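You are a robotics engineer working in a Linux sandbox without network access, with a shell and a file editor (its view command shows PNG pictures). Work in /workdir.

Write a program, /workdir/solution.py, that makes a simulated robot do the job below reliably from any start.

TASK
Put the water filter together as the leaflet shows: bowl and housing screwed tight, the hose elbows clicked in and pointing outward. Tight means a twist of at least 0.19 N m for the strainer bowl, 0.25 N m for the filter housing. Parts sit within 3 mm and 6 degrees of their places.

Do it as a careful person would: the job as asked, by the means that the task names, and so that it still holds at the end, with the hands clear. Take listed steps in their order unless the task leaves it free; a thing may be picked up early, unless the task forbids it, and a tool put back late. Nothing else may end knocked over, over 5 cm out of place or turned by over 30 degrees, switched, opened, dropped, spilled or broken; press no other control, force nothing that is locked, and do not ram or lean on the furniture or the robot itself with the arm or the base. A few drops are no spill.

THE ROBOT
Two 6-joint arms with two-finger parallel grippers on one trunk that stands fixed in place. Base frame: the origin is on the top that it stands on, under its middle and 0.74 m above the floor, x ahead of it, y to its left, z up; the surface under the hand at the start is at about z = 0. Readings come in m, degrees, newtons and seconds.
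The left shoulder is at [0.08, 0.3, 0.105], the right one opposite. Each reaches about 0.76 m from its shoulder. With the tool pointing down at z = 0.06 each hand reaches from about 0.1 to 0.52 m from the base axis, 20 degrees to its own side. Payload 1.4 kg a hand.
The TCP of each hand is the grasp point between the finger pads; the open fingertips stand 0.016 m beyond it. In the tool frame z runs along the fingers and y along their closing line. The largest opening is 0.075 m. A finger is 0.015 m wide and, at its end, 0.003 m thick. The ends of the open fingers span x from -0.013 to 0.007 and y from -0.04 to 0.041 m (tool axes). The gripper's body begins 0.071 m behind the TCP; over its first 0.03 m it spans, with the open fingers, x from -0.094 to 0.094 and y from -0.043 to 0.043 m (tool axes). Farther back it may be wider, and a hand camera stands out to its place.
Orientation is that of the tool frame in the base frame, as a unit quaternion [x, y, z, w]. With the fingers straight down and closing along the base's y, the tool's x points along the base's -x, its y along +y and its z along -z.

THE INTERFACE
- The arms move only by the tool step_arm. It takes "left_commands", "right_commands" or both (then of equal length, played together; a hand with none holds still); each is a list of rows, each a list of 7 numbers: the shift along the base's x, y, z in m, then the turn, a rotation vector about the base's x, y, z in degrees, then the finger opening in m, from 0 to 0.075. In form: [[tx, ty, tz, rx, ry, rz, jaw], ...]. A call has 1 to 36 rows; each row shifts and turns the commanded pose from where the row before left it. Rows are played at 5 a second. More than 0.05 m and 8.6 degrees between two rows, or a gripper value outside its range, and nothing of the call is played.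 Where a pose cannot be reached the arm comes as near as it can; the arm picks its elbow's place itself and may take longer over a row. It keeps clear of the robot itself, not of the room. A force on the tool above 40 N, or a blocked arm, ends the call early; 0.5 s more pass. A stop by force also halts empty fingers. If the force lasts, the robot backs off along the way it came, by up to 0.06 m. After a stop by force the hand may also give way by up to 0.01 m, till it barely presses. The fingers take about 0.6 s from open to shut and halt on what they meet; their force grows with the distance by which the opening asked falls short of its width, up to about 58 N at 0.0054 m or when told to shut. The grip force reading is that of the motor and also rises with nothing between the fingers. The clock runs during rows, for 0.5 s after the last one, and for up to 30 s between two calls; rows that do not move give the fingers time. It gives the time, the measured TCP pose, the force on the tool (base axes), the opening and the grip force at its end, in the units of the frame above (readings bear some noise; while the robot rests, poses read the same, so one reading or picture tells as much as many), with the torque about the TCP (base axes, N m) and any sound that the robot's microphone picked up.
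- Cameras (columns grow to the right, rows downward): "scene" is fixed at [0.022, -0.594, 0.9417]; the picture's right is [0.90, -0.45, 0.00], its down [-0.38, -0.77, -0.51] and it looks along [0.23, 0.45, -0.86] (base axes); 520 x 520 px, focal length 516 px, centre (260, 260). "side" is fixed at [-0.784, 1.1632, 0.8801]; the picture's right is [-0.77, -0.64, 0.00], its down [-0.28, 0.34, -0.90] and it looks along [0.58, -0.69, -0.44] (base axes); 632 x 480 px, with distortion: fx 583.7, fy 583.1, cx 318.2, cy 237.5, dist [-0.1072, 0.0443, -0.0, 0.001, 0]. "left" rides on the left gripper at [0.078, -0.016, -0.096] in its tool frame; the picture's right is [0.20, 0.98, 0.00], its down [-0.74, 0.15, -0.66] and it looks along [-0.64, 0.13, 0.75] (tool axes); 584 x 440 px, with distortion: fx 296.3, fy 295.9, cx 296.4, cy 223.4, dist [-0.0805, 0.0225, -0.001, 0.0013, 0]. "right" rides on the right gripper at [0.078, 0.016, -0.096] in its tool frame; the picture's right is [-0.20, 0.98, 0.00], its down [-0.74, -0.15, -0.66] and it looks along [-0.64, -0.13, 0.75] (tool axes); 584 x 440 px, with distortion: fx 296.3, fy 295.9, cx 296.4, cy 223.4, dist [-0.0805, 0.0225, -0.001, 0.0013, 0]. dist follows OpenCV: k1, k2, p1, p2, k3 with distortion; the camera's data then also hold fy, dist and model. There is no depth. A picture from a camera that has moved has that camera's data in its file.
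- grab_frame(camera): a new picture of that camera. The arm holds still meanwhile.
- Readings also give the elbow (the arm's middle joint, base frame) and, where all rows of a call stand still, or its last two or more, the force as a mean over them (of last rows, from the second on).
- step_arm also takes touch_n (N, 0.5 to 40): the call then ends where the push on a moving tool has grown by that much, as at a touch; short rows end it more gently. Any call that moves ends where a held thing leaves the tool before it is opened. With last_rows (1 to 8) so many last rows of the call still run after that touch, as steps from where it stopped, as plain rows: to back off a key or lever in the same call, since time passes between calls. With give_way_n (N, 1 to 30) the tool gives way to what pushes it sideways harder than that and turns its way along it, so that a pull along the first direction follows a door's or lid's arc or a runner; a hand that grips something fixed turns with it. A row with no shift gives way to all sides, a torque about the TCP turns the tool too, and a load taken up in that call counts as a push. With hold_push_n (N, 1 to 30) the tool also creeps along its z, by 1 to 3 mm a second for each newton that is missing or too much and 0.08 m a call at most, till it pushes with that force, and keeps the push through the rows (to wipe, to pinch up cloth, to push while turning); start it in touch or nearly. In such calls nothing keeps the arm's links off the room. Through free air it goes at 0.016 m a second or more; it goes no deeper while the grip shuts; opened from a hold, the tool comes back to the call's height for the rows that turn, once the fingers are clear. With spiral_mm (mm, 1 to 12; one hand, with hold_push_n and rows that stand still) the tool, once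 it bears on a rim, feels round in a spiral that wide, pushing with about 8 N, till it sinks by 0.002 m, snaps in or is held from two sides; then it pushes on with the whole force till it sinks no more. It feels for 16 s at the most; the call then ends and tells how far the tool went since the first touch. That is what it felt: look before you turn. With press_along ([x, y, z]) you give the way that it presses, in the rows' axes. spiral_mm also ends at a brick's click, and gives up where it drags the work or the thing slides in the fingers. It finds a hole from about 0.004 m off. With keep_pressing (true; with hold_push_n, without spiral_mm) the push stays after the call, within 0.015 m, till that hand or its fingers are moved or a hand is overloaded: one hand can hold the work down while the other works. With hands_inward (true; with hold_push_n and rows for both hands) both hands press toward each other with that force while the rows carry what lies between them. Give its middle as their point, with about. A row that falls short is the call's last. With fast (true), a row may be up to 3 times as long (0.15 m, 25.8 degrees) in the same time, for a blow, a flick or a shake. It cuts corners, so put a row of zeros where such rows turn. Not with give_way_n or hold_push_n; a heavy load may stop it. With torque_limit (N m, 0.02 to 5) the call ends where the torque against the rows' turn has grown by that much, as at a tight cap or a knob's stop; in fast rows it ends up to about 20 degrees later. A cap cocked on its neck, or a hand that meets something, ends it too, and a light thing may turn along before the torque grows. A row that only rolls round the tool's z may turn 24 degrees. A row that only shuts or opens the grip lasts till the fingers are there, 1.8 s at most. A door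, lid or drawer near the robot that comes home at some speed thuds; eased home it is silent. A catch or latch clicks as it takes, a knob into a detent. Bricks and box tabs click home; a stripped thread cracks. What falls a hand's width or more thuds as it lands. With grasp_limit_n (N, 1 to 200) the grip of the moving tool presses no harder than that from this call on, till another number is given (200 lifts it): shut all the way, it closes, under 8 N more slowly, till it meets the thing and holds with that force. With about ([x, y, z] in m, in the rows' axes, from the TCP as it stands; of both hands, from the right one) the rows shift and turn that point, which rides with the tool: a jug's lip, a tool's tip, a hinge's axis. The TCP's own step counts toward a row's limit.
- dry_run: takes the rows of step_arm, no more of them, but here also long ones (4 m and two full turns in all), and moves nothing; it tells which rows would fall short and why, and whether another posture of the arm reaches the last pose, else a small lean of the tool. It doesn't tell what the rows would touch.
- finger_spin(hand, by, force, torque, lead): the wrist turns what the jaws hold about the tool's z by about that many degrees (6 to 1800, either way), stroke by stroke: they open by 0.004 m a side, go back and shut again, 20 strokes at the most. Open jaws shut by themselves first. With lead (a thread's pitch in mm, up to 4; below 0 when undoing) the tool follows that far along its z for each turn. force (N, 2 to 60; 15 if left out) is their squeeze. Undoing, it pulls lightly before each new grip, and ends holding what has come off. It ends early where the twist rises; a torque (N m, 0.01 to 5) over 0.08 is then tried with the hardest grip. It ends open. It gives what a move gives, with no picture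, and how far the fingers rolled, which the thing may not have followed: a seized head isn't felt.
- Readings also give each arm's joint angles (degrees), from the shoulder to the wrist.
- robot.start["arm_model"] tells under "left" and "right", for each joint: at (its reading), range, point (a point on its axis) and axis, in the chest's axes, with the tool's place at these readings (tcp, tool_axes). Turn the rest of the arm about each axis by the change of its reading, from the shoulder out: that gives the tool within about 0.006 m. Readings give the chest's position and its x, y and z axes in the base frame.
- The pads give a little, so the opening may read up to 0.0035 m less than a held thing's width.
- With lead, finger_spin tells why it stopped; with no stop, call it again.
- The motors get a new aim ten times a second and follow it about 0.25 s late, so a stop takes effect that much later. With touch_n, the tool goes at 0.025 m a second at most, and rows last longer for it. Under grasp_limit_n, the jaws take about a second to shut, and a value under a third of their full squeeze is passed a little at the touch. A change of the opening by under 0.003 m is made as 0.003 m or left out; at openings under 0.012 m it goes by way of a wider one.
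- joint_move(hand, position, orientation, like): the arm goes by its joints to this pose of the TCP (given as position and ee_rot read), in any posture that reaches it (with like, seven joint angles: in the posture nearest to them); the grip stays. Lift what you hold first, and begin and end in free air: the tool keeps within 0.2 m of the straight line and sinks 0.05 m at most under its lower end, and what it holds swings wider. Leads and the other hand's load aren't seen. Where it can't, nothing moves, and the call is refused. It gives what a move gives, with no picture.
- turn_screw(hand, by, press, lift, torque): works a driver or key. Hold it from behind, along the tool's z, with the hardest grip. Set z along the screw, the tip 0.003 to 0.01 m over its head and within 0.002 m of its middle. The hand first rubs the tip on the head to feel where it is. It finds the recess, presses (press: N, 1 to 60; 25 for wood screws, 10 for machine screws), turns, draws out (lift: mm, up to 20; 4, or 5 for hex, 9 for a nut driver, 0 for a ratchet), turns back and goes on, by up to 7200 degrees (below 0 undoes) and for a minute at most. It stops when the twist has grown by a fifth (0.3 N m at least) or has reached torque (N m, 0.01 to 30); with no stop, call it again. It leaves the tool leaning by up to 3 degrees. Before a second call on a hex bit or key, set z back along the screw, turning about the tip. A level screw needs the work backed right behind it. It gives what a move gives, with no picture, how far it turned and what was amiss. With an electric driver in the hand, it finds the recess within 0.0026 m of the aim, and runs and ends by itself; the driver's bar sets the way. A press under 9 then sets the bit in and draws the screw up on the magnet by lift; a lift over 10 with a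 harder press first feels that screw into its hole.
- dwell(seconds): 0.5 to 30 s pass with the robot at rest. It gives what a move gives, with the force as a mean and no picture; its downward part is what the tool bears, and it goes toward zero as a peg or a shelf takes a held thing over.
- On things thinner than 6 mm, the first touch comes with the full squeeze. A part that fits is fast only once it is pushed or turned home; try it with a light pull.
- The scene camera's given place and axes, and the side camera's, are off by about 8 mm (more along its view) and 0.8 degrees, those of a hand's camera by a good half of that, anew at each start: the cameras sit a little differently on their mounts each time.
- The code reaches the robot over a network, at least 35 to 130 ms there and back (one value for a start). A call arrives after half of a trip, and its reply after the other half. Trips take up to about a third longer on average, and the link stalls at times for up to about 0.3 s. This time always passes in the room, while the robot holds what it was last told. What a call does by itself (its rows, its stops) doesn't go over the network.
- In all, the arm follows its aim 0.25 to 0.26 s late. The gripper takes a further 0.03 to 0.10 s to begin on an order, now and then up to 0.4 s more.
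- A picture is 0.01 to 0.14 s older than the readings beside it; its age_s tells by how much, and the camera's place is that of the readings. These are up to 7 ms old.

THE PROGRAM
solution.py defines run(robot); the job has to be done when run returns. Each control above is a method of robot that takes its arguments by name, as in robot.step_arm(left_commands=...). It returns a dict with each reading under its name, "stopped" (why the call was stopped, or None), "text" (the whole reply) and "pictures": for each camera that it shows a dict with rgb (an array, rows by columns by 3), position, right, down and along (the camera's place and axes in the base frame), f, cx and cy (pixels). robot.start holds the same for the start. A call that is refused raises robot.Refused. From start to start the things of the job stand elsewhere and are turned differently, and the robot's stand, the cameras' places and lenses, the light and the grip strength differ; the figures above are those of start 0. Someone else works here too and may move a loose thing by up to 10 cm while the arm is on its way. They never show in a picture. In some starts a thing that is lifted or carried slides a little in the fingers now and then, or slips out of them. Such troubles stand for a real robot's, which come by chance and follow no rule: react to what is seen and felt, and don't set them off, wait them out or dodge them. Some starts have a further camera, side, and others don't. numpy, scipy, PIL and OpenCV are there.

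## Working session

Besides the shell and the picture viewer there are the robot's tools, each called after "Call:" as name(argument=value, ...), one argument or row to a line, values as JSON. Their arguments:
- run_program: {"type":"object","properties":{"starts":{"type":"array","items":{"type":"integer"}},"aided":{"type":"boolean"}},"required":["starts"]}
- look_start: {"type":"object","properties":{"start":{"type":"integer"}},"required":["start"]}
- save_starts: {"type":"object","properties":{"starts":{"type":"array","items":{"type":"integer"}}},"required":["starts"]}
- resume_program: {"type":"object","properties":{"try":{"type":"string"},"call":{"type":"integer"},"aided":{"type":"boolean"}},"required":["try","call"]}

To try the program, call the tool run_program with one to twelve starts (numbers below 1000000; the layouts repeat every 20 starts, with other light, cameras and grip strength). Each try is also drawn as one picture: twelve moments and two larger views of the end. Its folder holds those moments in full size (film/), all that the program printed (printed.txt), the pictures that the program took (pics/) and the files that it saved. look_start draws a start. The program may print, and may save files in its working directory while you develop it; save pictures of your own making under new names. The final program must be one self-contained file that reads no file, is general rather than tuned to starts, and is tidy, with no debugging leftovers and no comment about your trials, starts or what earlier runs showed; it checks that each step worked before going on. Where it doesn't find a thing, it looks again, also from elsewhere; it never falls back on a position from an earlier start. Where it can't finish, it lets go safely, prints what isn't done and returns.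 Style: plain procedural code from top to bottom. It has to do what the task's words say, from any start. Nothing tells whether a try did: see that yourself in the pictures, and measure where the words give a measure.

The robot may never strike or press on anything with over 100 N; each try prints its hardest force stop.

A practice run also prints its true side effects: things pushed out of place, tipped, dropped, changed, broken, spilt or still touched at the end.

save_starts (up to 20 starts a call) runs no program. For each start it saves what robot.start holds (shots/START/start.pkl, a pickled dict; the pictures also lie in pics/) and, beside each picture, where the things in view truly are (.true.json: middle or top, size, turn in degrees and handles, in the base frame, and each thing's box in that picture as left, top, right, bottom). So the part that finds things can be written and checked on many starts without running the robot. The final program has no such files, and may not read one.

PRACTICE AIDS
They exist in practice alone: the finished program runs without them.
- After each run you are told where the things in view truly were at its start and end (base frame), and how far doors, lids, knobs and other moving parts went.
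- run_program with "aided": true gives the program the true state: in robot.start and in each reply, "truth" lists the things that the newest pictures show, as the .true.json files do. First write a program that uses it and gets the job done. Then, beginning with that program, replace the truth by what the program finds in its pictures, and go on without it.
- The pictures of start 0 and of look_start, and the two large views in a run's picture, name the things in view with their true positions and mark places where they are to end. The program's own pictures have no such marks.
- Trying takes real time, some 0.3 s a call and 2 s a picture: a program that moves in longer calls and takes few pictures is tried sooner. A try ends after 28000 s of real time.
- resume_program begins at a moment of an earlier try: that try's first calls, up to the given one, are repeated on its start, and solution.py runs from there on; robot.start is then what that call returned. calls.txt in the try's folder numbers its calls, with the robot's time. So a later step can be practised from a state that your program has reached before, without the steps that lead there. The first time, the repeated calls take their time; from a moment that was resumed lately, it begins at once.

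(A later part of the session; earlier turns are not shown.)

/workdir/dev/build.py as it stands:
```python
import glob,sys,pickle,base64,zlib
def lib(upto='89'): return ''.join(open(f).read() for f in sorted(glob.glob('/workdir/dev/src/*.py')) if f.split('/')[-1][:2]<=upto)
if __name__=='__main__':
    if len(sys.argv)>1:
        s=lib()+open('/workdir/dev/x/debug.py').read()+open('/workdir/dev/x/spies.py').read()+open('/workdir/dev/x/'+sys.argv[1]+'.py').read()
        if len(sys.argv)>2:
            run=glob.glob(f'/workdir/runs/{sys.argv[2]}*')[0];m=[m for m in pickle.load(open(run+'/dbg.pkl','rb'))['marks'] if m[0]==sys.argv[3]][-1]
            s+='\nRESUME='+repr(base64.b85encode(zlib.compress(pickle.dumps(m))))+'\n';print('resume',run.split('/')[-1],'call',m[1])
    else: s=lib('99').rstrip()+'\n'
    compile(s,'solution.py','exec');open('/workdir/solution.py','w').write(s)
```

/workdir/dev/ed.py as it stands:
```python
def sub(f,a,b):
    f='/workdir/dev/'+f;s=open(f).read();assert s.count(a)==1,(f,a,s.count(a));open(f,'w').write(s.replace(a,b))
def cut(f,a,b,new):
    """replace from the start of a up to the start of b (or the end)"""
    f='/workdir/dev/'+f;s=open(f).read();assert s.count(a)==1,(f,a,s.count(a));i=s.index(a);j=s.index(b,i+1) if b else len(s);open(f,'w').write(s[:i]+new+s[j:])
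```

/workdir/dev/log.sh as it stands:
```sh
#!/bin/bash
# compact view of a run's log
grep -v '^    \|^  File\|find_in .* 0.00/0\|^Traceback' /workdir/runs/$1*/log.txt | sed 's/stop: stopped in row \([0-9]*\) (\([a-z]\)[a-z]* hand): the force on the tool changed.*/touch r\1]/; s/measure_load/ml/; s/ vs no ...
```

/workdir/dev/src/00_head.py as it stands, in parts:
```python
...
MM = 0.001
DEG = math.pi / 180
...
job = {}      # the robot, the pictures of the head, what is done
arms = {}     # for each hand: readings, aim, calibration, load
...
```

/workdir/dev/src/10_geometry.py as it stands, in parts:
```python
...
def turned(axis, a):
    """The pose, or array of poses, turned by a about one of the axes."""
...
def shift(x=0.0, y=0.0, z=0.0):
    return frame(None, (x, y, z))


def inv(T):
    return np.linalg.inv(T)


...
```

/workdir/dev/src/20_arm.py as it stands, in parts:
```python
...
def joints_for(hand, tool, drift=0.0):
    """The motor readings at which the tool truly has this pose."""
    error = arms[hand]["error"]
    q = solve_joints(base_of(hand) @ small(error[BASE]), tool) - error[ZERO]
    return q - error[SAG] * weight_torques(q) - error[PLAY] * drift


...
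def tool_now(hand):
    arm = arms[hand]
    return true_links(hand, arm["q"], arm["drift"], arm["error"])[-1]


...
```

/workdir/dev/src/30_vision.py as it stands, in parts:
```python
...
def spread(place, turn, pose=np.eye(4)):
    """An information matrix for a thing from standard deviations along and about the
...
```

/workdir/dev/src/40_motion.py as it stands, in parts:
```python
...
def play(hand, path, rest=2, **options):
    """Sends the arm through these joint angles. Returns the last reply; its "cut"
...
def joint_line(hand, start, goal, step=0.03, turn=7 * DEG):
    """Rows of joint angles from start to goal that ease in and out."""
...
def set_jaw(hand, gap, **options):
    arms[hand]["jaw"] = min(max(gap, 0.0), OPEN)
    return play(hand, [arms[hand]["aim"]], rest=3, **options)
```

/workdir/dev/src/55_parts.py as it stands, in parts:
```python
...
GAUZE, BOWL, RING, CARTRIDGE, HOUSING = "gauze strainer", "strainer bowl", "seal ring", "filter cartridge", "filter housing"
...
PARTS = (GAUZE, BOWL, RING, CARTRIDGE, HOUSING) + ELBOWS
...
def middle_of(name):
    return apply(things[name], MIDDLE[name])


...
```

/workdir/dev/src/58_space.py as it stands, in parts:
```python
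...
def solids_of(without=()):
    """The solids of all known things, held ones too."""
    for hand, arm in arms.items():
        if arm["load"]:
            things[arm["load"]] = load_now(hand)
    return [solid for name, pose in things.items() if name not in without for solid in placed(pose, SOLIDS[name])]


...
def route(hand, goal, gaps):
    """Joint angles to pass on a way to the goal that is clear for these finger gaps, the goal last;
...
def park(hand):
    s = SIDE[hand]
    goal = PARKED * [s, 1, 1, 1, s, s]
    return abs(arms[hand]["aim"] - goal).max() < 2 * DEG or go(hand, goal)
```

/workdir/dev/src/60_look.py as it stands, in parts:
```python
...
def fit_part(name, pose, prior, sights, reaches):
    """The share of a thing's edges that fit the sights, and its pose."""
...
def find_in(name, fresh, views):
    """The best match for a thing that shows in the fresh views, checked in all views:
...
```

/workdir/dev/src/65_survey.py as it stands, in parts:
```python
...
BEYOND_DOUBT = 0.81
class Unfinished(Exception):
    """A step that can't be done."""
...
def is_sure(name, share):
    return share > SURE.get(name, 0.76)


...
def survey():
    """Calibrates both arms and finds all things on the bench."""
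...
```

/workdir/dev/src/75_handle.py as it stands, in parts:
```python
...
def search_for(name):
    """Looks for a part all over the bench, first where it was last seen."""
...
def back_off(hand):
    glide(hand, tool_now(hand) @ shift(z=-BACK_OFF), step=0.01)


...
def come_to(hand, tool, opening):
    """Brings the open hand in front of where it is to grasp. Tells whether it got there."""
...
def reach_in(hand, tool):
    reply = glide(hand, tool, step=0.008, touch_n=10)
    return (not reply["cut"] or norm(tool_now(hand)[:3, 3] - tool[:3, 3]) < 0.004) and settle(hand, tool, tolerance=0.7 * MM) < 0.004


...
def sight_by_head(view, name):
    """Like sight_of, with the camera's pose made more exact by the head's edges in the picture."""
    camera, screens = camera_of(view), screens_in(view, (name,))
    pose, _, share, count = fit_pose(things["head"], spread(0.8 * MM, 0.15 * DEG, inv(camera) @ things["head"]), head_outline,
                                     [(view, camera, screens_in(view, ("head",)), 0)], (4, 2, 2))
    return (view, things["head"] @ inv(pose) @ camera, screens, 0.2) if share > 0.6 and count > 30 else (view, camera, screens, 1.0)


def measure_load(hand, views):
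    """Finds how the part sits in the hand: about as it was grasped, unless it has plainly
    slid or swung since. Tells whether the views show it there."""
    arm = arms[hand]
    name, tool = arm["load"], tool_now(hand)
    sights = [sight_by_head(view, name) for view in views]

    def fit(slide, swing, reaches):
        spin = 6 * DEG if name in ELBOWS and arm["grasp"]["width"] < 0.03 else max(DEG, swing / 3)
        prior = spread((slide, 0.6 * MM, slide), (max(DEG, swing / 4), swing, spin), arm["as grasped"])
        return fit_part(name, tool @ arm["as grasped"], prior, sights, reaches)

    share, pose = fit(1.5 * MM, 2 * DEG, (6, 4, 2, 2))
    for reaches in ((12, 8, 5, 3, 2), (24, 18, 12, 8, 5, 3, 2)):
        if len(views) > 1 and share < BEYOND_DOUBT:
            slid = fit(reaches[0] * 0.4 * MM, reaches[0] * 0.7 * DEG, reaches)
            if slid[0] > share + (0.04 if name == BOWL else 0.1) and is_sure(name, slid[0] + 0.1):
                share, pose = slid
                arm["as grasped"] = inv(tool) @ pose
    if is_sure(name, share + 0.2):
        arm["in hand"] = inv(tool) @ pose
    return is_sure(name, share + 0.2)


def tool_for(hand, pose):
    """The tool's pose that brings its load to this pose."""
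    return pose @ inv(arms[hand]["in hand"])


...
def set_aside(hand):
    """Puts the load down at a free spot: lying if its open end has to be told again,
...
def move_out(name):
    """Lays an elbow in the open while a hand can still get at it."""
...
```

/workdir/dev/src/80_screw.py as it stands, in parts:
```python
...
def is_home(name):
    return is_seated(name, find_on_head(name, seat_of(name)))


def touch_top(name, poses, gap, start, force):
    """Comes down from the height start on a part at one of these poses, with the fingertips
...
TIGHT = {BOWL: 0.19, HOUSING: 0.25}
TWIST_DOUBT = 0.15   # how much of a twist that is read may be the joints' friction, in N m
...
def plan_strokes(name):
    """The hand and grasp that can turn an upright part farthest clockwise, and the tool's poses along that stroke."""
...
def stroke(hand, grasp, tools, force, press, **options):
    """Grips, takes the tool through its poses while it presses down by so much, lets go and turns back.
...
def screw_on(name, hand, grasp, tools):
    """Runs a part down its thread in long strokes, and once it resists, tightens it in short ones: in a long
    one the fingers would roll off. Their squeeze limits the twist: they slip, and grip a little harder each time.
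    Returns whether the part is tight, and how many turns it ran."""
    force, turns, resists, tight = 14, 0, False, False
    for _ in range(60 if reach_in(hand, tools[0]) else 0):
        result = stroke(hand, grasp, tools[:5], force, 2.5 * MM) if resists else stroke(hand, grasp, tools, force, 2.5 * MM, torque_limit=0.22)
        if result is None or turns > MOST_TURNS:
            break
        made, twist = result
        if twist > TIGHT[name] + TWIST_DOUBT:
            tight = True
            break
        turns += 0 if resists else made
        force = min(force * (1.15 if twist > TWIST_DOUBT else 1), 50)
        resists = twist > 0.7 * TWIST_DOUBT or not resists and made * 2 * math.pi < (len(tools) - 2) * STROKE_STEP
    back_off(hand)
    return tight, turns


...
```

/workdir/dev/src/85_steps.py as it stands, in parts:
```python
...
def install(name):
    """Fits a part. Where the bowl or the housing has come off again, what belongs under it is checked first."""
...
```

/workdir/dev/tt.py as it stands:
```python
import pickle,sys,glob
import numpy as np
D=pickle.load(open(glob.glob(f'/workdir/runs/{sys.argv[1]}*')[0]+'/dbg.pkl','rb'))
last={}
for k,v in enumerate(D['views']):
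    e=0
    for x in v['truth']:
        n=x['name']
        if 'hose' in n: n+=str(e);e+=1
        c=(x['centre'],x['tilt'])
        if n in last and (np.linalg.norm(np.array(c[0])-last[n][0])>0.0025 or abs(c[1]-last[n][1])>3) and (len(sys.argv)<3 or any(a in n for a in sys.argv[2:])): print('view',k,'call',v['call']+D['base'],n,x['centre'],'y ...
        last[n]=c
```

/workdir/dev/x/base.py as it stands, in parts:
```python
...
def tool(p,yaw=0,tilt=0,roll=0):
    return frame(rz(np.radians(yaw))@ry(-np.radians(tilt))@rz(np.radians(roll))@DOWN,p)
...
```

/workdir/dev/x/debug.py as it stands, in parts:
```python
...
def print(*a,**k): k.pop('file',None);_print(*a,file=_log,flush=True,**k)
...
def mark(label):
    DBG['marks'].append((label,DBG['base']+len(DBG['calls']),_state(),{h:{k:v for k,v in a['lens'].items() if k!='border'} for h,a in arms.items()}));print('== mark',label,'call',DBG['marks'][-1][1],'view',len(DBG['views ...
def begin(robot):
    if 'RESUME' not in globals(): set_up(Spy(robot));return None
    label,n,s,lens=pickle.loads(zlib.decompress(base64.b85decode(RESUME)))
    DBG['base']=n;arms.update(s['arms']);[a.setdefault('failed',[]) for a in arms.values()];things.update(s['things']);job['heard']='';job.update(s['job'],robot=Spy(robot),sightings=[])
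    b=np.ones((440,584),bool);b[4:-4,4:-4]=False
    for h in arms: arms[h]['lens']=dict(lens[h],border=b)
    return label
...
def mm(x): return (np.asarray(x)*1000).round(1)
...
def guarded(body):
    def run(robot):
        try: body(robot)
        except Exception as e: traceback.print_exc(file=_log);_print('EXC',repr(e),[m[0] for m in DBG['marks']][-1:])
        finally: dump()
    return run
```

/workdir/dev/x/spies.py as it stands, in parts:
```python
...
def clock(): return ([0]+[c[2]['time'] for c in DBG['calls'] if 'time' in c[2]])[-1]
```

```bash
cd /workdir/dev; ls x; cat > x/strip.py <<'EOF'
def body(robot):
    begin(robot)
    for name in (HOUSING,BOWL):
        hand,grasp,tools=plan_strokes(name)
        if come_to(hand,tools[0],grasp['opening']) and reach_in(hand,tools[0]):
            for f in (28,34,40,46,52,200): stroke(hand,grasp,tools[:5],f,2.5*MM);print(job['heard'],end='')
        back_off(hand);is_home(name)
run=guarded(body)
EOF
python3 build.py strip 040_start35 'filter housing done'
```

```text
base.py
bowlx.py
debug.py
e1.py
e10.py
e11.py
e12.py
e13.py
e14.py
e2.py
e3.py
e4.py
e5.py
e6.py
e7.py
e8.py
e9.py
full.py
one.py
ringx.py
spies.py
spir.py
resume 040_start35 call 612
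```

Call:
resume_program(
  try="040_start35",
  call=612,
  aided=true,
)

```text
start 35: the program ran to its end; ended at 1702 s after 95 calls; force stops 0; side effects: none; picture: runs/041_start35/film.png
truly, at the start (base frame, m): gauze strainer middle [0.465, 0.238, 0.02], turned 22.0 degrees; seal ring middle [0.322, -0.211, 0.02], turned 78.0 degrees; filter cartridge middle [0.218, -0.206, 0.04], turned 5.0 degrees; strainer bowl middle [0.306, 0.46, 0.024], turned -9.0 degrees; filter housing middle [0.481, 0.024, 0.029], turned 66.0 degrees; hose elbow middle [0.424, 0.135, 0.008], turned 39.0 degrees; hose elbow middle [0.238, 0.328, 0.008], turned -65.0 degrees; elbow block middle [0.425, 0.39, 0.013], turned -90.0 degrees; seal rest middle [0.322, -0.211, 0.009], turned -102.0 degrees; filter leaflet middle [0.671, 0.123, 0.133], turned -91.0 degrees
truly, at the end (base frame, m): gauze strainer middle [0.35, 0.148, 0.074], turned 7.0 degrees; seal ring middle [0.35, 0.054, 0.044], turned 157.0 degrees; strainer bowl middle [0.35, 0.148, 0.071], turned -172.0 degrees; filter housing middle [0.35, 0.055, 0.095], turned -155.0 degrees; hose elbow middle [0.424, 0.135, 0.008], turned 39.0 degrees; hose elbow middle [0.238, 0.328, 0.008], turned -65.0 degrees; elbow block middle [0.425, 0.39, 0.013], turned -90.0 degrees; filter leaflet middle [0.671, 0.123, 0.133], turned -91.0 degrees; seal rest middle [0.322, -0.21, 0.009], turned -102.0 degrees
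```

```bash
cd /workdir/dev; ./log.sh 041_start35 600
```

```text
 plan_strokes left 14 lean 16.0
 24:0.30 24:0.71 24:0.81 24:0.85 24:1.06 24:1.18 find_on_head housing [-0.1 -0.5 -0.5] [-0. -0. -0.]
 plan_strokes left 10 lean 0.0
 24:0.37 24:0.49 24:0.48 24:0.65 24:1.03 24:1.05 find_on_head bowl [ 1.1 0.3 -0. ] [ 4.1 -0.2 -135.1]
```

```bash
cd /workdir/dev; cat > /tmp/e6.py <<'EOF'
import sys; sys.path.insert(0,'/workdir/dev')
from ed import *
sub('src/80_screw.py','if twist > TIGHT[name] + TWIST_DOUBT:','if twist > TIGHT[name] + TWIST_DOUBT * (1.6 if force < 50 else 1):')
sub('src/80_screw.py','else 1), 50)','else 1), 58)')
EOF
python3 /tmp/e6.py; python3 build.py full
cat > odd.sh <<'EOF'
#!/bin/bash
# what was unusual in runs
for d in /workdir/runs/$1*; do r=$(basename $d); echo "--- $r $(grep -c 'mark .* done' $d/log.txt) done, $(grep '^  t ' $d/log.txt | tail -1)"; ./log.sh $r 2000 | grep -o 'FAILED.*\|[a-z_]* FAILED.*\|[a-z_]* False.*\|find_on_head [a-z ]* None\|search_for.*\|set_aside.*\|move_out.*\|Unfinished.*\|Refused.*\|[A-Za-z]*Error.*\|out of reach.*\|the held thing.*\| None \|found [0-9] .*\|found 10.*\|find_in.*\|sink ..spiral.*\|touch_top.*\|push False.*\|force on the tool.*' | sed 's/out of reach, approached as far as the arm can: row [0-9, ]*//' | cut -c1-70 | tr '\n' '|' | cut -c1-${2:-700}; echo; done
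EOF
chmod +x odd.sh; ./odd.sh 038
```

```text
--- 038_start16 1 done,   t 523.3 cpu 81
pick FAILED|find_in gauze 0.71/1|find_in gauze 0.80/2|the held thing left the tool; the commanded pose is now the ]|the held thing left the tool; the commanded pose is now the ]|the held thing left the tool; the commanded pose is now the ]|Refused: row 1 steps farther than a row can; nothing moved|

--- 038_start23 7 done,   t 1937.5 cpu 197
bring_down False at [ 4.4 -3.7 95.8]|go FAILED after 0|set_aside done|sink ['spiral_mm'][-3.7 -3.7 1.2]|

--- 038_start24 7 done,   t 2136.0 cpu 227
sink ['spiral_mm'][-1.8 -2.9 12.8]|sink ['spiral_mm'][-3. -8.1 11.9]|bring_down False at [-3. -8.1 11.9]|sink ['spiral_mm'][-0.7 -0. 7.1]|

--- 038_start35 7 done,   t 2028.7 cpu 203
sink ['spiral_mm'][-0.1 -3.2 7.2]| None |(row 2: the arm would meet the robot's body; short by 0.004 m and 0.0 |pick FAILED|

--- 038_start38 7 done,   t 2004.7 cpu 218
move_out orange elbow 28 calls|the held thing left the tool; the commanded pose is now the ]|sink ['spiral_mm'][-1.9 -0.2 1.2]|

--- 038_start54 7 done,   t 1991.5 cpu 188
 None |(row 18: the arm would meet the other arm; short by 0.009 m and 2.0 de|go FAILED after 1|
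```

Call:
run_program(
  starts=[40,25,27,28,30,36,21,22],
  aided=true,
)

```text
start 40: the program ran to its end; ended at 1970 s after 790 calls; force stops 0; side effects: none; picture: runs/042_start40/film.png
truly, at the start (base frame, m): gauze strainer middle [0.287, 0.211, 0.02], turned -105.0 degrees; seal ring middle [0.271, -0.29, 0.02], turned 65.0 degrees; filter cartridge middle [0.287, -0.459, 0.04], turned 159.0 degrees; strainer bowl middle [0.162, 0.207, 0.024], turned 65.0 degrees; filter housing middle [0.502, -0.279, 0.029], turned -43.0 degrees; hose elbow middle [0.26, 0.431, 0.008], turned 85.0 degrees; hose elbow middle [0.219, 0.08, 0.014], turned 53.0 degrees; elbow block middle [0.375, 0.29, 0.013], turned -90.0 degrees; seal rest middle [0.271, -0.29, 0.009], turned -115.0 degrees; filter leaflet middle [0.591, 0.039, 0.133], turned -82.0 degrees
truly, at the end (base frame, m): gauze strainer middle [0.3, 0.048, 0.074], turned -130.0 degrees; seal ring middle [0.3, -0.045, 0.044], turned 20.0 degrees; filter cartridge middle [0.3, -0.046, 0.098], turned -123.0 degrees; strainer bowl middle [0.3, 0.048, 0.071], turned 130.0 degrees; filter housing middle [0.3, -0.045, 0.095], turned 180.0 degrees; hose elbow middle [0.3, 0.138, 0.047], turned -90.0 degrees; hose elbow middle [0.3, -0.138, 0.047], turned -90.0 degrees; seal rest middle [0.271, -0.29, 0.009], turned -115.0 degrees; elbow block middle [0.375, 0.29, 0.013], turned -90.0 degrees

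start 25: the program ran to its end; ended at 1952 s after 828 calls; force stops 0; side effects: none; picture: runs/042_start25/film.png
truly, at the start (base frame, m): gauze strainer middle [0.229, 0.186, 0.02], turned -102.0 degrees; seal ring middle [0.304, -0.326, 0.02], turned 114.0 degrees; filter cartridge middle [0.471, -0.364, 0.04], turned -89.0 degrees; strainer bowl middle [0.294, 0.171, 0.024], turned -90.0 degrees; filter housing middle [0.191, -0.456, 0.029], turned 116.0 degrees; hose elbow middle [0.154, 0.265, 0.008], turned -85.0 degrees; hose elbow middle [0.283, 0.354, 0.008], turned -101.0 degrees; elbow block middle [0.375, 0.24, 0.013], turned -90.0 degrees; seal rest middle [0.304, -0.326, 0.009], turned -66.0 degrees; filter leaflet middle [0.535, -0.066, 0.133], turned -95.0 degrees
truly, at the end (base frame, m): gauze strainer middle [0.3, -0.002, 0.074], turned -120.0 degrees; seal ring middle [0.3, -0.096, 0.044], turned 45.0 degrees; filter cartridge middle [0.3, -0.095, 0.098], turned -35.0 degrees; strainer bowl middle [0.3, -0.002, 0.071], turned 151.0 degrees; filter housing middle [0.3, -0.095, 0.095], turned 136.0 degrees; hose elbow middle [0.3, 0.088, 0.047], turned -89.0 degrees; hose elbow middle [0.3, -0.188, 0.047], turned -90.0 degrees; seal rest middle [0.304, -0.326, 0.009], turned -66.0 degrees; elbow block middle [0.375, 0.24, 0.013], turned -90.0 degrees

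start 27: the program ran to its end; ended at 1909 s after 783 calls; force stops 0; side effects: none; picture: runs/042_start27/film.png
truly, at the start (base frame, m): gauze strainer middle [0.439, -0.096, 0.02], turned 34.0 degrees; seal ring middle [0.164, -0.298, 0.02], turned 77.0 degrees; filter cartridge middle [0.131, -0.165, 0.04], turned -65.0 degrees; strainer bowl middle [0.156, -0.087, 0.024], turned 106.0 degrees; filter housing middle [0.424, -0.25, 0.029], turned 127.0 degrees; hose elbow middle [0.448, 0.104, 0.008], turned 86.0 degrees; hose elbow middle [0.286, 0.262, 0.008], turned -88.0 degrees; elbow block middle [0.375, 0.24, 0.013], turned -90.0 degrees; seal rest middle [0.164, -0.298, 0.009], turned -103.0 degrees; filter leaflet middle [0.615, -0.043, 0.133], turned -88.0 degrees
truly, at the end (base frame, m): gauze strainer middle [0.3, -0.003, 0.074], turned 53.0 degrees; seal ring middle [0.3, -0.094, 0.044], turned -120.0 degrees; filter cartridge middle [0.299, -0.095, 0.098], turned -46.0 degrees; strainer bowl middle [0.3, -0.002, 0.071], turned 64.0 degrees; filter housing middle [0.3, -0.095, 0.095], turned -163.0 degrees; hose elbow middle [0.3, 0.088, 0.047], turned -89.0 degrees; hose elbow middle [0.3, -0.188, 0.047], turned -90.0 degrees; seal rest middle [0.164, -0.298, 0.009], turned -104.0 degrees; elbow block middle [0.375, 0.24, 0.013], turned -90.0 degrees

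start 28: the program ran to its end; ended at 1937 s after 870 calls; force stops 0; side effects: none; picture: runs/042_start28/film.png
truly, at the start (base frame, m): gauze strainer middle [0.46, -0.017, 0.02], turned -41.0 degrees; seal ring middle [0.247, -0.222, 0.02], turned 104.0 degrees; filter cartridge middle [0.482, -0.091, 0.04], turned 165.0 degrees; strainer bowl middle [0.379, 0.461, 0.024], turned 56.0 degrees; filter housing middle [0.451, -0.28, 0.029], turned 105.0 degrees; hose elbow middle [0.266, 0.175, 0.013], turned 131.0 degrees; hose elbow middle [0.26, 0.373, 0.031], turned 24.0 degrees; elbow block middle [0.297, 0.325, 0.013], turned -76.0 degrees; seal rest middle [0.247, -0.222, 0.009], turned -76.0 degrees; filter leaflet middle [0.639, -0.009, 0.133], turned -91.0 degrees
truly, at the end (base frame, m): gauze strainer middle [0.35, 0.099, 0.074], turned -22.0 degrees; seal ring middle [0.351, 0.005, 0.044], turned 135.0 degrees; filter cartridge middle [0.35, 0.005, 0.098], turned -176.0 degrees; strainer bowl middle [0.35, 0.098, 0.071], turned -173.0 degrees; filter housing middle [0.35, 0.005, 0.095], turned -139.0 degrees; hose elbow middle [0.35, 0.188, 0.047], turned -91.0 degrees; hose elbow middle [0.35, -0.088, 0.047], turned -91.0 degrees; elbow block middle [0.297, 0.325, 0.013], turned -76.0 degrees; seal rest middle [0.247, -0.222, 0.009], turned -76.0 degrees

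start 30: the program ran to its end; ended at 1873 s after 755 calls; force stops 0; side effects: none; picture: runs/042_start30/film.png
truly, at the start (base frame, m): gauze strainer middle [0.501, 0.365, 0.02], turned -176.0 degrees; seal ring middle [0.268, -0.236, 0.02], turned 95.0 degrees; filter cartridge middle [0.21, -0.106, 0.04], turned -75.0 degrees; strainer bowl middle [0.146, 0.146, 0.024], turned 158.0 degrees; filter housing middle [0.412, -0.172, 0.029], turned 135.0 degrees; hose elbow middle [0.303, 0.312, 0.008], turned -66.0 degrees; hose elbow middle [0.465, 0.136, 0.008], turned 105.0 degrees; elbow block middle [0.375, 0.29, 0.013], turned -90.0 degrees; seal rest middle [0.268, -0.236, 0.009], turned -85.0 degrees; filter leaflet middle [0.623, 0.012, 0.133], turned -91.0 degrees
truly, at the end (base frame, m): gauze strainer middle [0.3, 0.047, 0.074], turned 140.0 degrees; seal ring middle [0.3, -0.045, 0.044], turned 48.0 degrees; filter cartridge middle [0.3, -0.045, 0.098], turned -84.0 degrees; strainer bowl middle [0.3, 0.048, 0.071], turned -1.0 degrees; filter housing middle [0.3, -0.045, 0.095], turned -165.0 degrees; hose elbow middle [0.3, 0.138, 0.047], turned -89.0 degrees; hose elbow middle [0.3, -0.138, 0.047], turned -90.0 degrees; seal rest middle [0.268, -0.236, 0.009], turned -85.0 degrees; elbow block middle [0.375, 0.29, 0.013], turned -90.0 degrees

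start 36: the program ran to its end; ended at 2277 s after 1023 calls; force stops 0; side effects: none; picture: runs/042_start36/film.png
truly, at the start (base frame, m): gauze strainer middle [0.574, 0.352, 0.02], turned 0.0 degrees; seal ring middle [0.302, -0.267, 0.02], turned 112.0 degrees; filter cartridge middle [0.428, -0.302, 0.04], turned 19.0 degrees; strainer bowl middle [0.296, 0.264, 0.024], turned 172.0 degrees; filter housing middle [0.517, -0.329, 0.029], turned -93.0 degrees; hose elbow middle [0.268, 0.141, 0.013], turned 121.0 degrees; hose elbow middle [0.286, 0.449, 0.008], turned 108.0 degrees; seal rest middle [0.302, -0.267, 0.009], turned -68.0 degrees; elbow block middle [0.425, 0.34, 0.013], turned -90.0 degrees; filter leaflet middle [0.591, -0.012, 0.133], turned -90.0 degrees
truly, at the end (base frame, m): gauze strainer middle [0.35, 0.098, 0.074], turned -32.0 degrees; seal ring middle [0.351, 0.005, 0.044], turned 129.0 degrees; filter cartridge middle [0.35, 0.005, 0.098], turned 64.0 degrees; strainer bowl middle [0.35, 0.098, 0.071], turned -137.0 degrees; filter housing middle [0.35, 0.005, 0.095], turned -151.0 degrees; hose elbow middle [0.35, 0.188, 0.047], turned -90.0 degrees; hose elbow middle [0.35, -0.088, 0.047], turned -89.0 degrees; seal rest middle [0.302, -0.267, 0.009], turned -68.0 degrees; elbow block middle [0.426, 0.34, 0.013], turned -89.0 degrees

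start 21: the program ran to its end; ended at 1948 s after 905 calls; force stops 0; side effects: none; picture: runs/042_start21/film.png
truly, at the start (base frame, m): gauze strainer middle [0.453, 0.143, 0.02], turned -48.0 degrees; seal ring middle [0.232, -0.177, 0.02], turned 81.0 degrees; filter cartridge middle [0.44, 0.035, 0.04], turned 135.0 degrees; strainer bowl middle [0.332, 0.453, 0.024], turned -121.0 degrees; filter housing middle [0.439, -0.262, 0.029], turned -119.0 degrees; hose elbow middle [0.232, 0.034, 0.008], turned 174.0 degrees; hose elbow middle [0.261, 0.267, 0.008], turned 7.0 degrees; elbow block middle [0.425, 0.29, 0.013], turned -90.0 degrees; seal rest middle [0.232, -0.177, 0.009], turned -99.0 degrees; filter leaflet middle [0.662, 0.006, 0.133], turned -94.0 degrees
truly, at the end (base frame, m): gauze strainer middle [0.35, 0.049, 0.074], turned -58.0 degrees; seal ring middle [0.35, -0.045, 0.044], turned -119.0 degrees; filter cartridge middle [0.35, -0.044, 0.098], turned 143.0 degrees; strainer bowl middle [0.35, 0.048, 0.071], turned -157.0 degrees; filter housing middle [0.35, -0.045, 0.095], turned 160.0 degrees; hose elbow middle [0.35, 0.138, 0.047], turned -90.0 degrees; hose elbow middle [0.35, -0.138, 0.047], turned -90.0 degrees; seal rest middle [0.232, -0.177, 0.009], turned -99.0 degrees; elbow block middle [0.425, 0.29, 0.013], turned -90.0 degrees

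start 22: the program ran to its end; ended at 1999 s after 781 calls; force stops 0; side effects: none; picture: runs/042_start22/film.png
truly, at the start (base frame, m): gauze strainer middle [0.252, 0.112, 0.02], turned 139.0 degrees; seal ring middle [0.37, -0.483, 0.02], turned 67.0 degrees; filter cartridge middle [0.099, -0.475, 0.04], turned -65.0 degrees; strainer bowl middle [0.258, -0.024, 0.024], turned -175.0 degrees; filter housing middle [0.244, -0.363, 0.029], turned 64.0 degrees; hose elbow middle [0.289, 0.18, 0.008], turned -31.0 degrees; hose elbow middle [0.345, -0.021, 0.013], turned 173.0 degrees; seal rest middle [0.37, -0.483, 0.009], turned -113.0 degrees; elbow block middle [0.425, 0.09, 0.013], turned -90.0 degrees; filter leaflet middle [0.64, -0.145, 0.133], turned -79.0 degrees
truly, at the end (base frame, m): gauze strainer middle [0.35, -0.152, 0.074], turned 107.0 degrees; seal ring middle [0.35, -0.245, 0.044], turned 98.0 degrees; filter cartridge middle [0.351, -0.245, 0.098], turned -8.0 degrees; strainer bowl middle [0.35, -0.152, 0.071], turned 135.0 degrees; filter housing middle [0.35, -0.245, 0.095], turned -107.0 degrees; hose elbow middle [0.35, -0.062, 0.047], turned -90.0 degrees; hose elbow middle [0.35, -0.338, 0.047], turned -89.0 degrees; seal rest middle [0.37, -0.483, 0.009], turned -113.0 degrees; elbow block middle [0.425, 0.09, 0.013], turned -90.0 degrees
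```

```bash
cd /workdir/dev; ./odd.sh 042; df -h /workdir | tail -1
```

```text
--- 042_start21 7 done,   t 1943.3 cpu 222
go FAILED after 0|go FAILED after 0|sink ['spiral_mm'][-0.5 3.1 7. ]|

--- 042_start22 7 done,   t 1994.7 cpu 189
find_in gauze 0.83/3|sink ['spiral_mm'][-2. -1.9 6.9]|pick FAILED|the held thing left the tool; the commanded pose is now the ]|pick FAILED|

--- 042_start25 7 done,   t 1945.4 cpu 188
touch_top right at [-0.5 1. 3.5]|

--- 042_start27 7 done,   t 1901.2 cpu 194
find_in bowl 0.65/3|

--- 042_start28 7 done,   t 1923.4 cpu 151
sink ['spiral_mm'][-4.2 3.5 7.1]|

--- 042_start30 7 done,   t 1868.3 cpu 172
sink ['spiral_mm'][-3.3 4.8 6.8]|

--- 042_start36 7 done,   t 2264.2 cpu 202
ml False [35, 36] [ 0.3 -0. -2.3] [-0. 0. -0.]|ml False [45, 46, 47] [ 1.5 0. -0.7] [ 0. -0.2 0. ]|sink ['spiral_mm'][-2.6 -0.5 0.5]|the held thing left the tool; the commanded pose is now the ]|go FAILED after 1|find_in orange elbow 0.67/1|search_for orange elbow [371.8 319. 11.3]|sink ['spiral_mm'][ 0.7 3.9 18. ]|sink ['spiral_mm'][ 0. 3.4 18. ]|bring_down False at [ 0. 3.4 18. ]|sink ['spiral_mm'][-1. -0.3 2.3]|

--- 042_start40 7 done,   t 1964.2 cpu 248
find_in bowl 0.67/3|sink ['spiral_mm'][-3. -2. 0.9]|sink ['spiral_mm'][-3.1 5.5 6.8]|sink ['spiral_mm'][-2.4 -1. 1.3]|

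/dev/vda        252G  2.9G   79G   4% /
```

```bash
cd /workdir/dev; ./log.sh 042_start22 170 | sed -n '/mark housing done/,$p'; python3 tt.py 042_start22 hose | head; ./log.sh 042_start36 170 | sed -n '/mark green elbow done/,$p';  python3 tt.py 042_start36 hose | tail -12; ./log.sh 042_start36 170 | sed -n '/mark survey/,/mark bowl on/p'; ./log.sh 042_start21 | grep -B3 -A2 'go FAILED'
```

```text
== mark housing done call 524 view 89
 t 1399.8 cpu 112
 plan_for green elbow left merit 0.65 lean -58 w48
 settle 4.5mm 1 calls
 pick FAILED
 plan_for green elbow right merit 0.64 lean 50 w48
 close_on True gap 47.4 force 21.6
 ml True [95, 96] [ 0.1 0.5 -0.6] [-0. -0.2 0.2]
 ml True [97, 98] [ 0.6 0.2 -0.5] [-1.1 -0. -0.3]
 sink [][-0.2 -0.1 14.4]
 bring_down True at [-0.2 -0.1 14.4]
== mark green elbow on call 595 view 99
 find_on_head green elbow [ 0.3 -0.3 0.6] [ -1.3 0.6 156.5]
 plan_twist right 156.5..63.8 w20 lean -10.0
 close_on True gap 19.9 force 50.5
 find_on_head green elbow [-0.1 0. 0.9] [-0. -0.1 62.9]
 plan_twist right 62.9..0.0 w20 lean -0.0
 close_on True gap 19.9 force 51.0
 push True 5
 find_on_head green elbow [-0.3 -0.1 -0.3] [-0.4 0.6 -0.7]
== mark green elbow done call 646 view 105
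 t 1672.0 cpu 138
 plan_for orange elbow left merit 0.40 lean 68 w48 RELAY to [0.36 0.04 0.01] z[-0.9 0.5 0. ]
 close_on True gap 48.5 force 21.1
 [ 667 stop: stopped in row 5 (left hand): the held thing left the tool; the commanded pose is now the ]
 pick FAILED
 plan_for orange elbow left merit 0.34 lean 90 w48 RELAY to [0.36 0.05 0.01] z[-1. 0. 0.]
 close_on True gap 47.4 force 20.5
 [ 695 touch r9]
 plan_for orange elbow right merit 0.67 lean 50 w48
 close_on True gap 47.4 force 21.4
 ml True [116, 117] [-0.5 -0.9 0.9] [0.5 0.3 0.4]
 ml True [118, 119] [ 0. -1.2 1.2] [ 0. -0.3 0.2]
 sink [][ 0.2 0.1 11.9]
 bring_down True at [ 0.2 0.1 11.9]
== mark orange elbow on call 751 view 120
 find_on_head orange elbow [0.1 0.2 1.1] [ -0.4 0.8 -120.2]
 plan_twist right -120.2..0.0 w48 lean -0.0
 close_on True gap 47.4 force 47.8
 push True 5
 find_on_head orange elbow [-0.1 0.1 -0.2] [ 0.1 -0.4 0.6]
== mark orange elbow done call 780 view 124
 t 1994.7 cpu 189
view 95 call 571 hose elbow0 [0.346, -0.088, 0.077] yaw 66.0 tilt 1
view 97 call 583 hose elbow0 [0.344, -0.088, 0.075] yaw 66.0 tilt 1
view 99 call 598 hose elbow0 [0.345, -0.089, 0.048] yaw 67.0 tilt 0
view 101 call 621 hose elbow0 [0.338, -0.07, 0.048] yaw -26.0 tilt 0
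view 103 call 644 hose elbow0 [0.35, -0.062, 0.047] yaw -90.0 tilt 0
view 108 call 672 hose elbow1 [0.354, -0.021, 0.013] yaw 174.0 tilt 107
view 113 call 702 hose elbow1 [0.337, 0.04, 0.008] yaw -89.0 tilt 90
view 116 call 731 hose elbow1 [0.339, -0.318, 0.074] yaw 150.0 tilt 1
view 120 call 754 hose elbow1 [0.338, -0.317, 0.048] yaw 150.0 tilt 0
view 122 call 778 hose elbow1 [0.35, -0.338, 0.047] yaw -89.0 tilt 0
== mark green elbow done call 803 view 112
 t 1807.6 cpu 144
 plan_for orange elbow left merit 0.45 lean -90 w47 RELAY to [0.25 0.31 0.01] z[-0.5 -0.9 0. ]
 close_on True gap 46.3 force 22.6
 [ 819 stop: stopped in row 17 (left hand): the held thing left the tool; the commanded pose is now the ]
 go FAILED after 1
 find_in orange elbow 0.67/1
 search_for orange elbow [371.8 319. 11.3]
 plan_for orange elbow left merit 0.23 lean -90 w47 RELAY to [0.36 0.28 0.01] z[-1. 0. 0.]
 close_on True gap 46.3 force 22.8
 [ 851 touch r10]
 plan_for orange elbow left merit 0.71 lean 50 w48
 close_on True gap 47.3 force 22.6
 ml True [125, 126] [-1.4 1.6 1.3] [ 1.4 1.2 -0.3]
 ml True [127, 128] [-3. 1.2 1. ] [ 1.2 3.1 -0.1]
 ml True [129, 130] [-2.3 1.5 1.2] [1.1 2.6 0. ]
 ml True [131, 132] [-2.9 2.1 1.8] [1.5 3. 0.1]
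 sink [][ 1.5 0.9 19.1]
 sink ['spiral_mm'][ 0.7 3.9 18. ]
 sink [][ 0.4 0.2 19.3]
 sink ['spiral_mm'][ 0. 3.4 18. ]
 bring_down False at [ 0. 3.4 18. ]
 ml True [133, 134] [-1.9 -1.9 1.5] [-4.5 2.5 -0. ]
 ml True [135, 136] [-2.4 -2.2 1. ] [-5.2 2.4 -0.5]
 ml True [137, 138] [-2. -2.5 1.1] [-5.1 1.8 -0.4]
 sink [][ 0.5 0.1 17.9]
 [ 974 stop: stopped in row 4 (left hand): it sank and bears again, or is held from two sides; the comm ]
 sink ['spiral_mm'][-1. -0.3 2.3]
 bring_down True at [-1. -0.3 2.3]
== mark orange elbow on call 978 view 139
 find_on_head orange elbow [-0.3 -0.2 1.1] [-0.8 0.3 22.6]
 plan_twist right 22.6..0.0 w20 lean 40.0
 close_on True gap 19.9 force 47.5
 push True 5
 find_on_head orange elbow [-0.3 0.1 0.1] [-0.4 0.1 0.3]
== mark orange elbow done call 1021 view 143
 t 2264.2 cpu 202
view 100 call 721 hose elbow0 [0.337, 0.169, 0.075] yaw 18.0 tilt 1
view 108 call 773 hose elbow0 [0.337, 0.169, 0.048] yaw 18.0 tilt 0
view 110 call 801 hose elbow0 [0.35, 0.188, 0.047] yaw -90.0 tilt 0
view 115 call 826 hose elbow1 [0.387, 0.3, 0.021] yaw 12.0 tilt 90
view 122 call 858 hose elbow1 [0.346, 0.281, 0.008] yaw 89.0 tilt 90
view 125 call 874 hose elbow1 [0.356, -0.086, 0.076] yaw -66.0 tilt 1
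view 127 call 886 hose elbow1 [0.355, -0.087, 0.072] yaw -66.0 tilt 2
view 129 call 897 hose elbow1 [0.356, -0.088, 0.077] yaw -66.0 tilt 3
view 133 call 938 hose elbow1 [0.354, -0.089, 0.077] yaw -67.0 tilt 7
view 135 call 950 hose elbow1 [0.354, -0.087, 0.075] yaw -67.0 tilt 2
view 139 call 981 hose elbow1 [0.356, -0.087, 0.048] yaw -67.0 tilt 0
view 141 call 1019 hose elbow1 [0.35, -0.088, 0.047] yaw -89.0 tilt 0
== mark survey call 87 view 32
 found 11 t 319.1
 plan_for gauze left merit 0.88 lean 12 w26
 close_on True gap 24.6 force 12.3
 ml False [35, 36] [ 0.3 -0. -2.3] [-0. 0. -0.]
 ml True [35, 36, 37] [ 0.5 -0. -1. ] [ 0.2 1.4 -0. ]
 sink [][-0.3 -0.2 -0.8]
 bring_down True at [-0.3 -0.2 -0.8]
== mark gauze on call 133 view 38
 find_on_head gauze [0.4 0.7 0. ] [ 0.5 -0.3 -0. ]
== mark gauze done call 138 view 40
 t 435.3 cpu 68
 find_open_end [(40, -0.0), (41, -0.0), (42, 2.8), (43, 2.6)]
 plan_for bowl left merit 0.69 lean 58 w48
 close_on True gap 46.5 force 34.1
 ml False [45, 46, 47] [ 1.5 0. -0.7] [ 0. -0.2 0. ]
 ml True [45, 46, 47, 48] [-20.2 -0.8 -0.5] [-0.6 9.2 0. ]
 ml True [49, 50, 51] [-19.9 -0.6 -0.2] [-0.8 5.9 0. ]
 ml True [52, 53, 54] [-20.2 -0.8 -0.2] [-0.6 6.9 0. ]
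 sink [][-0.7 0.3 8.6]
 bring_down True at [-0.7 0.3 8.6]
== mark bowl on call 197 view 55
 find_open_end [(92, -0.0), (93, 0.0), (94, 3.0), (95, 3.0)]
 plan_for housing right merit 0.76 lean 42 w57
 close_on True gap 56.4 force 41.2
 go FAILED after 0
 go FAILED after 0
 ml True [97, 98] [ 0.1 0.6 -1.4] [-0.1 0.3 0. ]
 ml True [99, 100] [-1.2 1.6 -1.7] [ 0.9 1.5 -0. ]
```

```bash
cd /workdir/dev; cat > /tmp/e7.py <<'EOF'
import sys; sys.path.insert(0,'/workdir/dev')
from ed import *
cut('src/75_handle.py','def measure_load(','def tool_for(','''def measure_load(hand, views):
    """Finds how the part sits in the hand: about as it was grasped, unless it has plainly
    slid or swung since. Tells whether the views show it there."""
    arm = arms[hand]
    name, tool, grasped = arm["load"], tool_now(hand), arm["as grasped"]
    sights = [sight_by_head(view, name) for view in views]

    def fit(start, slide, swing, reaches):
        spin = 6 * DEG if name in ELBOWS and arm["grasp"]["width"] < 0.03 else max(DEG, swing / 3)
        return fit_part(name, tool @ start, spread((slide, 0.6 * MM, slide), (max(DEG, swing / 4), swing, spin), start), sights, reaches)

    share, pose = fit(grasped, 1.5 * MM, 2 * DEG, (6, 4, 2, 2))
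    slides = [turned(Y, a * DEG) @ shift(length) @ turned(Y, -a * DEG) for length in (0.01, 0.02) for a in range(0, 360, 45)]
    wider = [(slide @ grasped, 5 * MM, 8 * DEG, (12, 8, 5, 3, 2)) for slide in [shift()] + slides]
    wider.insert(1, (grasped, 10 * MM, 17 * DEG, (24, 18, 12, 8, 5, 3, 2)))
    for search in wider:
        if len(views) > 1 and share < BEYOND_DOUBT:
            slid = fit(*search)
            if slid[0] > share + (0.04 if name == BOWL else 0.1) and is_sure(name, slid[0] + 0.1):
                share, pose = slid
                arm["as grasped"] = inv(tool) @ pose
    if is_sure(name, share + 0.2):
        arm["in hand"] = inv(tool) @ pose
    return is_sure(name, share + 0.2)


''')
EOF
python3 /tmp/e7.py; cat > x/drop.py <<'EOF'
_carry=carry;DROPPED=set();RNG=np.random.default_rng(int(time.time()))
def carry(hand,pose):
    arm=arms[hand];name=arm['load']
    if name not in DROPPED:
        DROPPED.add(name);stops=route(hand,joints_for(hand,tool_for(hand,pose)),[arm['gap']])
        if stops:
            path=[q for a,b in zip([arm["aim"]]+stops,stops) for q in joint_line(hand,a,b)]
            play(hand,path[:1+int(len(path)*RNG.uniform(0,0.8))]);solids_of();print('DROP',name,mm(middle_of(name)))
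            set_jaw(hand,0.075 if name!=RING else 0.03);set_jaw(hand,0.0);mark(name+' dropped')
            return False
    return _carry(hand,pose)
def body(robot):
    at=begin(robot)
    if at is None: survey();mark('survey')
    for name in PARTS:
        try:
            for elbow in ELBOWS if name in (GAUZE, CARTRIDGE) else (): move_out(elbow)
            install(name);mark(name+' done')
        except Unfinished as e: print('Unfinished',e);job['unknown']=0.0
        print('  t',clock(),'cpu',round(time.process_time()))
    for hand in arms: park(hand)
run=guarded(body)
EOF
python3 build.py drop
```

```text
(no output)
```

Call:
run_program(
  starts=[26,29,31,32],
  aided=true,
)

```text
start 26: the program ran to its end; ended at 2829 s after 1160 calls; force stops 0; side effects: wf housing was dropped, not set down; wf cartridge was dropped, not set down; picture: runs/043_start26/film.png
truly, at the start (base frame, m): gauze strainer middle [0.364, 0.333, 0.02], turned -1.0 degrees; seal ring middle [0.261, -0.311, 0.02], turned 127.0 degrees; filter cartridge middle [0.145, -0.226, 0.04], turned -65.0 degrees; strainer bowl middle [0.171, 0.324, 0.024], turned 1.0 degrees; filter housing middle [0.49, -0.316, 0.029], turned -69.0 degrees; hose elbow middle [0.475, 0.136, 0.008], turned -16.0 degrees; hose elbow middle [0.323, 0.209, 0.008], turned 38.0 degrees; elbow block middle [0.425, 0.29, 0.013], turned -90.0 degrees; seal rest middle [0.261, -0.311, 0.009], turned -53.0 degrees; filter leaflet middle [0.651, 0.055, 0.133], turned -88.0 degrees
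truly, at the end (base frame, m): gauze strainer middle [0.35, 0.048, 0.074], turned 125.0 degrees; seal ring middle [0.35, -0.045, 0.044], turned 47.0 degrees; filter cartridge middle [0.35, -0.045, 0.098], turned -74.0 degrees; strainer bowl middle [0.35, 0.048, 0.071], turned -52.0 degrees; filter housing middle [0.35, -0.045, 0.095], turned -167.0 degrees; hose elbow middle [0.35, 0.138, 0.047], turned -90.0 degrees; hose elbow middle [0.35, -0.138, 0.047], turned -90.0 degrees; seal rest middle [0.261, -0.311, 0.009], turned -54.0 degrees; elbow block middle [0.425, 0.29, 0.013], turned -89.0 degrees

start 29: the program ran to its end; ended at 3025 s after 1265 calls; force stops 0; side effects: none; picture: runs/043_start29/film.png
truly, at the start (base frame, m): gauze strainer middle [0.414, 0.059, 0.02], turned -94.0 degrees; seal ring middle [0.153, -0.196, 0.02], turned 79.0 degrees; filter cartridge middle [0.383, -0.095, 0.04], turned 33.0 degrees; strainer bowl middle [0.433, 0.183, 0.024], turned 41.0 degrees; filter housing middle [0.378, -0.229, 0.029], turned 121.0 degrees; hose elbow middle [0.151, 0.139, 0.008], turned 86.0 degrees; hose elbow middle [0.429, 0.285, 0.008], turned 118.0 degrees; elbow block middle [0.375, 0.34, 0.013], turned -90.0 degrees; filter leaflet middle [0.613, 0.104, 0.133], turned -86.0 degrees; seal rest middle [0.153, -0.196, 0.009], turned -101.0 degrees
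truly, at the end (base frame, m):

start 31: the program ran to its end; ended at 2395 s after 903 calls; force stops 1, the hardest at 43 N; side effects: none; picture: runs/043_start31/film.png
truly, at the start (base frame, m): gauze strainer middle [0.443, -0.128, 0.02], turned -165.0 degrees; seal ring middle [0.318, -0.346, 0.02], turned 109.0 degrees; filter cartridge middle [0.453, -0.53, 0.04], turned 110.0 degrees; strainer bowl middle [0.143, -0.073, 0.024], turned 121.0 degrees; filter housing middle [0.427, -0.319, 0.029], turned -115.0 degrees; hose elbow middle [0.164, 0.122, 0.008], turned -97.0 degrees; hose elbow middle [0.449, 0.027, 0.008], turned -105.0 degrees; elbow block middle [0.375, 0.19, 0.013], turned -90.0 degrees; seal rest middle [0.318, -0.346, 0.009], turned -71.0 degrees; filter leaflet middle [0.618, -0.201, 0.133], turned -89.0 degrees
truly, at the end (base frame, m): gauze strainer middle [0.3, -0.052, 0.074], turned 159.0 degrees; seal ring middle [0.3, -0.145, 0.044], turned -135.0 degrees; filter cartridge middle [0.299, -0.145, 0.098], turned 176.0 degrees; strainer bowl middle [0.002, -0.166, 0.024], turned 65.0 degrees; filter housing middle [0.3, -0.145, 0.095], turned -98.0 degrees; hose elbow middle [0.3, 0.038, 0.047], turned -90.0 degrees; hose elbow middle [0.39, 0.005, 0.022], turned -93.0 degrees; seal rest middle [0.318, -0.346, 0.009], turned -71.0 degrees; elbow block middle [0.375, 0.19, 0.013], turned -90.0 degrees; filter leaflet middle [0.618, -0.201, 0.133], turned -89.0 degrees

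start 32: the program ran to its end; ended at 2357 s after 944 calls; force stops 0; side effects: none; picture: runs/043_start32/film.png
truly, at the start (base frame, m): gauze strainer middle [0.447, 0.013, 0.02], turned 1.0 degrees; seal ring middle [0.378, -0.269, 0.02], turned 108.0 degrees; filter cartridge middle [0.254, -0.158, 0.04], turned 178.0 degrees; strainer bowl middle [0.309, 0.415, 0.024], turned 168.0 degrees; filter housing middle [0.538, -0.359, 0.029], turned -60.0 degrees; hose elbow middle [0.185, 0.187, 0.008], turned 148.0 degrees; hose elbow middle [0.525, 0.391, 0.008], turned -107.0 degrees; seal rest middle [0.378, -0.269, 0.009], turned -72.0 degrees; elbow block middle [0.425, 0.29, 0.013], turned -90.0 degrees; filter leaflet middle [0.648, -0.035, 0.133], turned -84.0 degrees
truly, at the end (base frame, m):
```

```bash
cd /workdir/dev; ./odd.sh 043 1500
```

```text
--- 043_start26 7 done,   t 2820.9 cpu 316
find_in bowl 0.63/3|search_for gauze [478.3 307.7 8.9]|set_aside done|sink ['spiral_mm'][-7.9 -8.2 -4. ]|search_for bowl [297.5 294.6 24.1]|set_aside done|set_aside done|find_in seal ring 0.75/1|search_for cartridge [ 173.3 -186.4 39.4]|set_aside done|search_for housing [ 456.5 -305.1 29. ]|set_aside done|sink ['spiral_mm'][-2.3 4.8 6.2]|search_for green elbow [354. 293. 7.3]|search_for orange elbow [273.7 73.8 11.5]|

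--- 043_start29 7 done,   t 3009.3 cpu 476
find_in bowl 0.62/3|search_for gauze [496.4 51.4 18.6]|set_aside done|find_in bowl 0.57/1|search_for bowl [468.3 257.4 24. ]|find_in bowl 0.62/2|find_in bowl 0.51/2|find_in bowl 0.53/1|search_for bowl [471.2 258. 24. ]|bring_down False at [ 2.8 4.9 55.4]|bring_down False at [ 1.8 4.9 56.7]|go FAILED after 0|bring_down False at [ 3.1 1.3 57.5]|set_aside done|set_aside done|search_for cartridge [ 430. -114.7 16.5]|set_aside done|sink ['spiral_mm'][-0.2 3.8 -2.3]|go FAILED after 0|go FAILED after 0|go FAILED after 0|search_for housing [ 657. -188.2 28.5]|set_aside done|search_for green elbow [194.6 254. 6.5]|search_for orange elbow [479.3 173.9 8.6]|sink ['spiral_mm'][ 2.7 3.9 17.5]|sink ['spiral_mm'][ 2.2 3.1 17.2]|bring_down False at [ 2.2 3.1 17.2]|sink ['spiral_mm'][-0.1 0.4 8.2]|

--- 043_start31 5 done,   t 2384.8 cpu 394
find_in bowl 0.69/3|search_for gauze [422.1 -87.6 10. ]|set_aside done|Unfinished the bowl was not found|set_aside done|search_for cartridge [ 438.7 -525.9 35.9]|set_aside done|search_for housing [ 70.2 -134.9 28.7]|set_aside done|search_for green elbow [ 43.4 -136.9 8.3]|set_aside done| None |(row 4: the arm would meet the robot's body; short by 0.005 m and 0.0 |pick FAILED|find_in green elbow 0.72/2| None |(row 1: the arm would meet the robot's body; short by 0.006 m and 0.0 |pick FAILED|pick FAILED|force on the tool passed its limit at 43 N (the reading ]|find_in orange elbow 0.47/2|find_in orange elbow 0.38/3|find_in orange elbow 0.45/3|find_in orange elbow 0.55/3|find_in orange elbow 0.43/3|find_in orange elbow 0.42/3|find_in orange elbow 0.37/3|find_in orange elbow 0.42/3|find_in orange elbow 0.41/3|Unfinished the orange elbow was not found|

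--- 043_start32 6 done,   t 2352.6 cpu 288
search_for gauze [428.5 44.2 17.4]|set_aside done|find_in bowl 0.40/2|find_in bowl 0.43/3|find_in bowl 0.43/3|Unfinished the bowl was not found|set_aside done|find_in seal ring 0.62/1|find_in seal ring 0.81/2|search_for seal ring [ 384.5 -251.5 12.5]|touch_top left at [ 1.1 -0.4 4.4]|search_for cartridge [ 214.1 -116.9 18.9]|set_aside done|sink ['spiral_mm'][-2.1 5.3 0.1]|search_for housing [ 499.7 -492.5 24.2]|set_aside done|search_for green elbow [130.1 53.7 10. ]|set_aside done|sink ['spiral_mm'][-1.2 0.5 0.8]|search_for orange elbow [426.1 104.6 10.8]|set_aside done|
```

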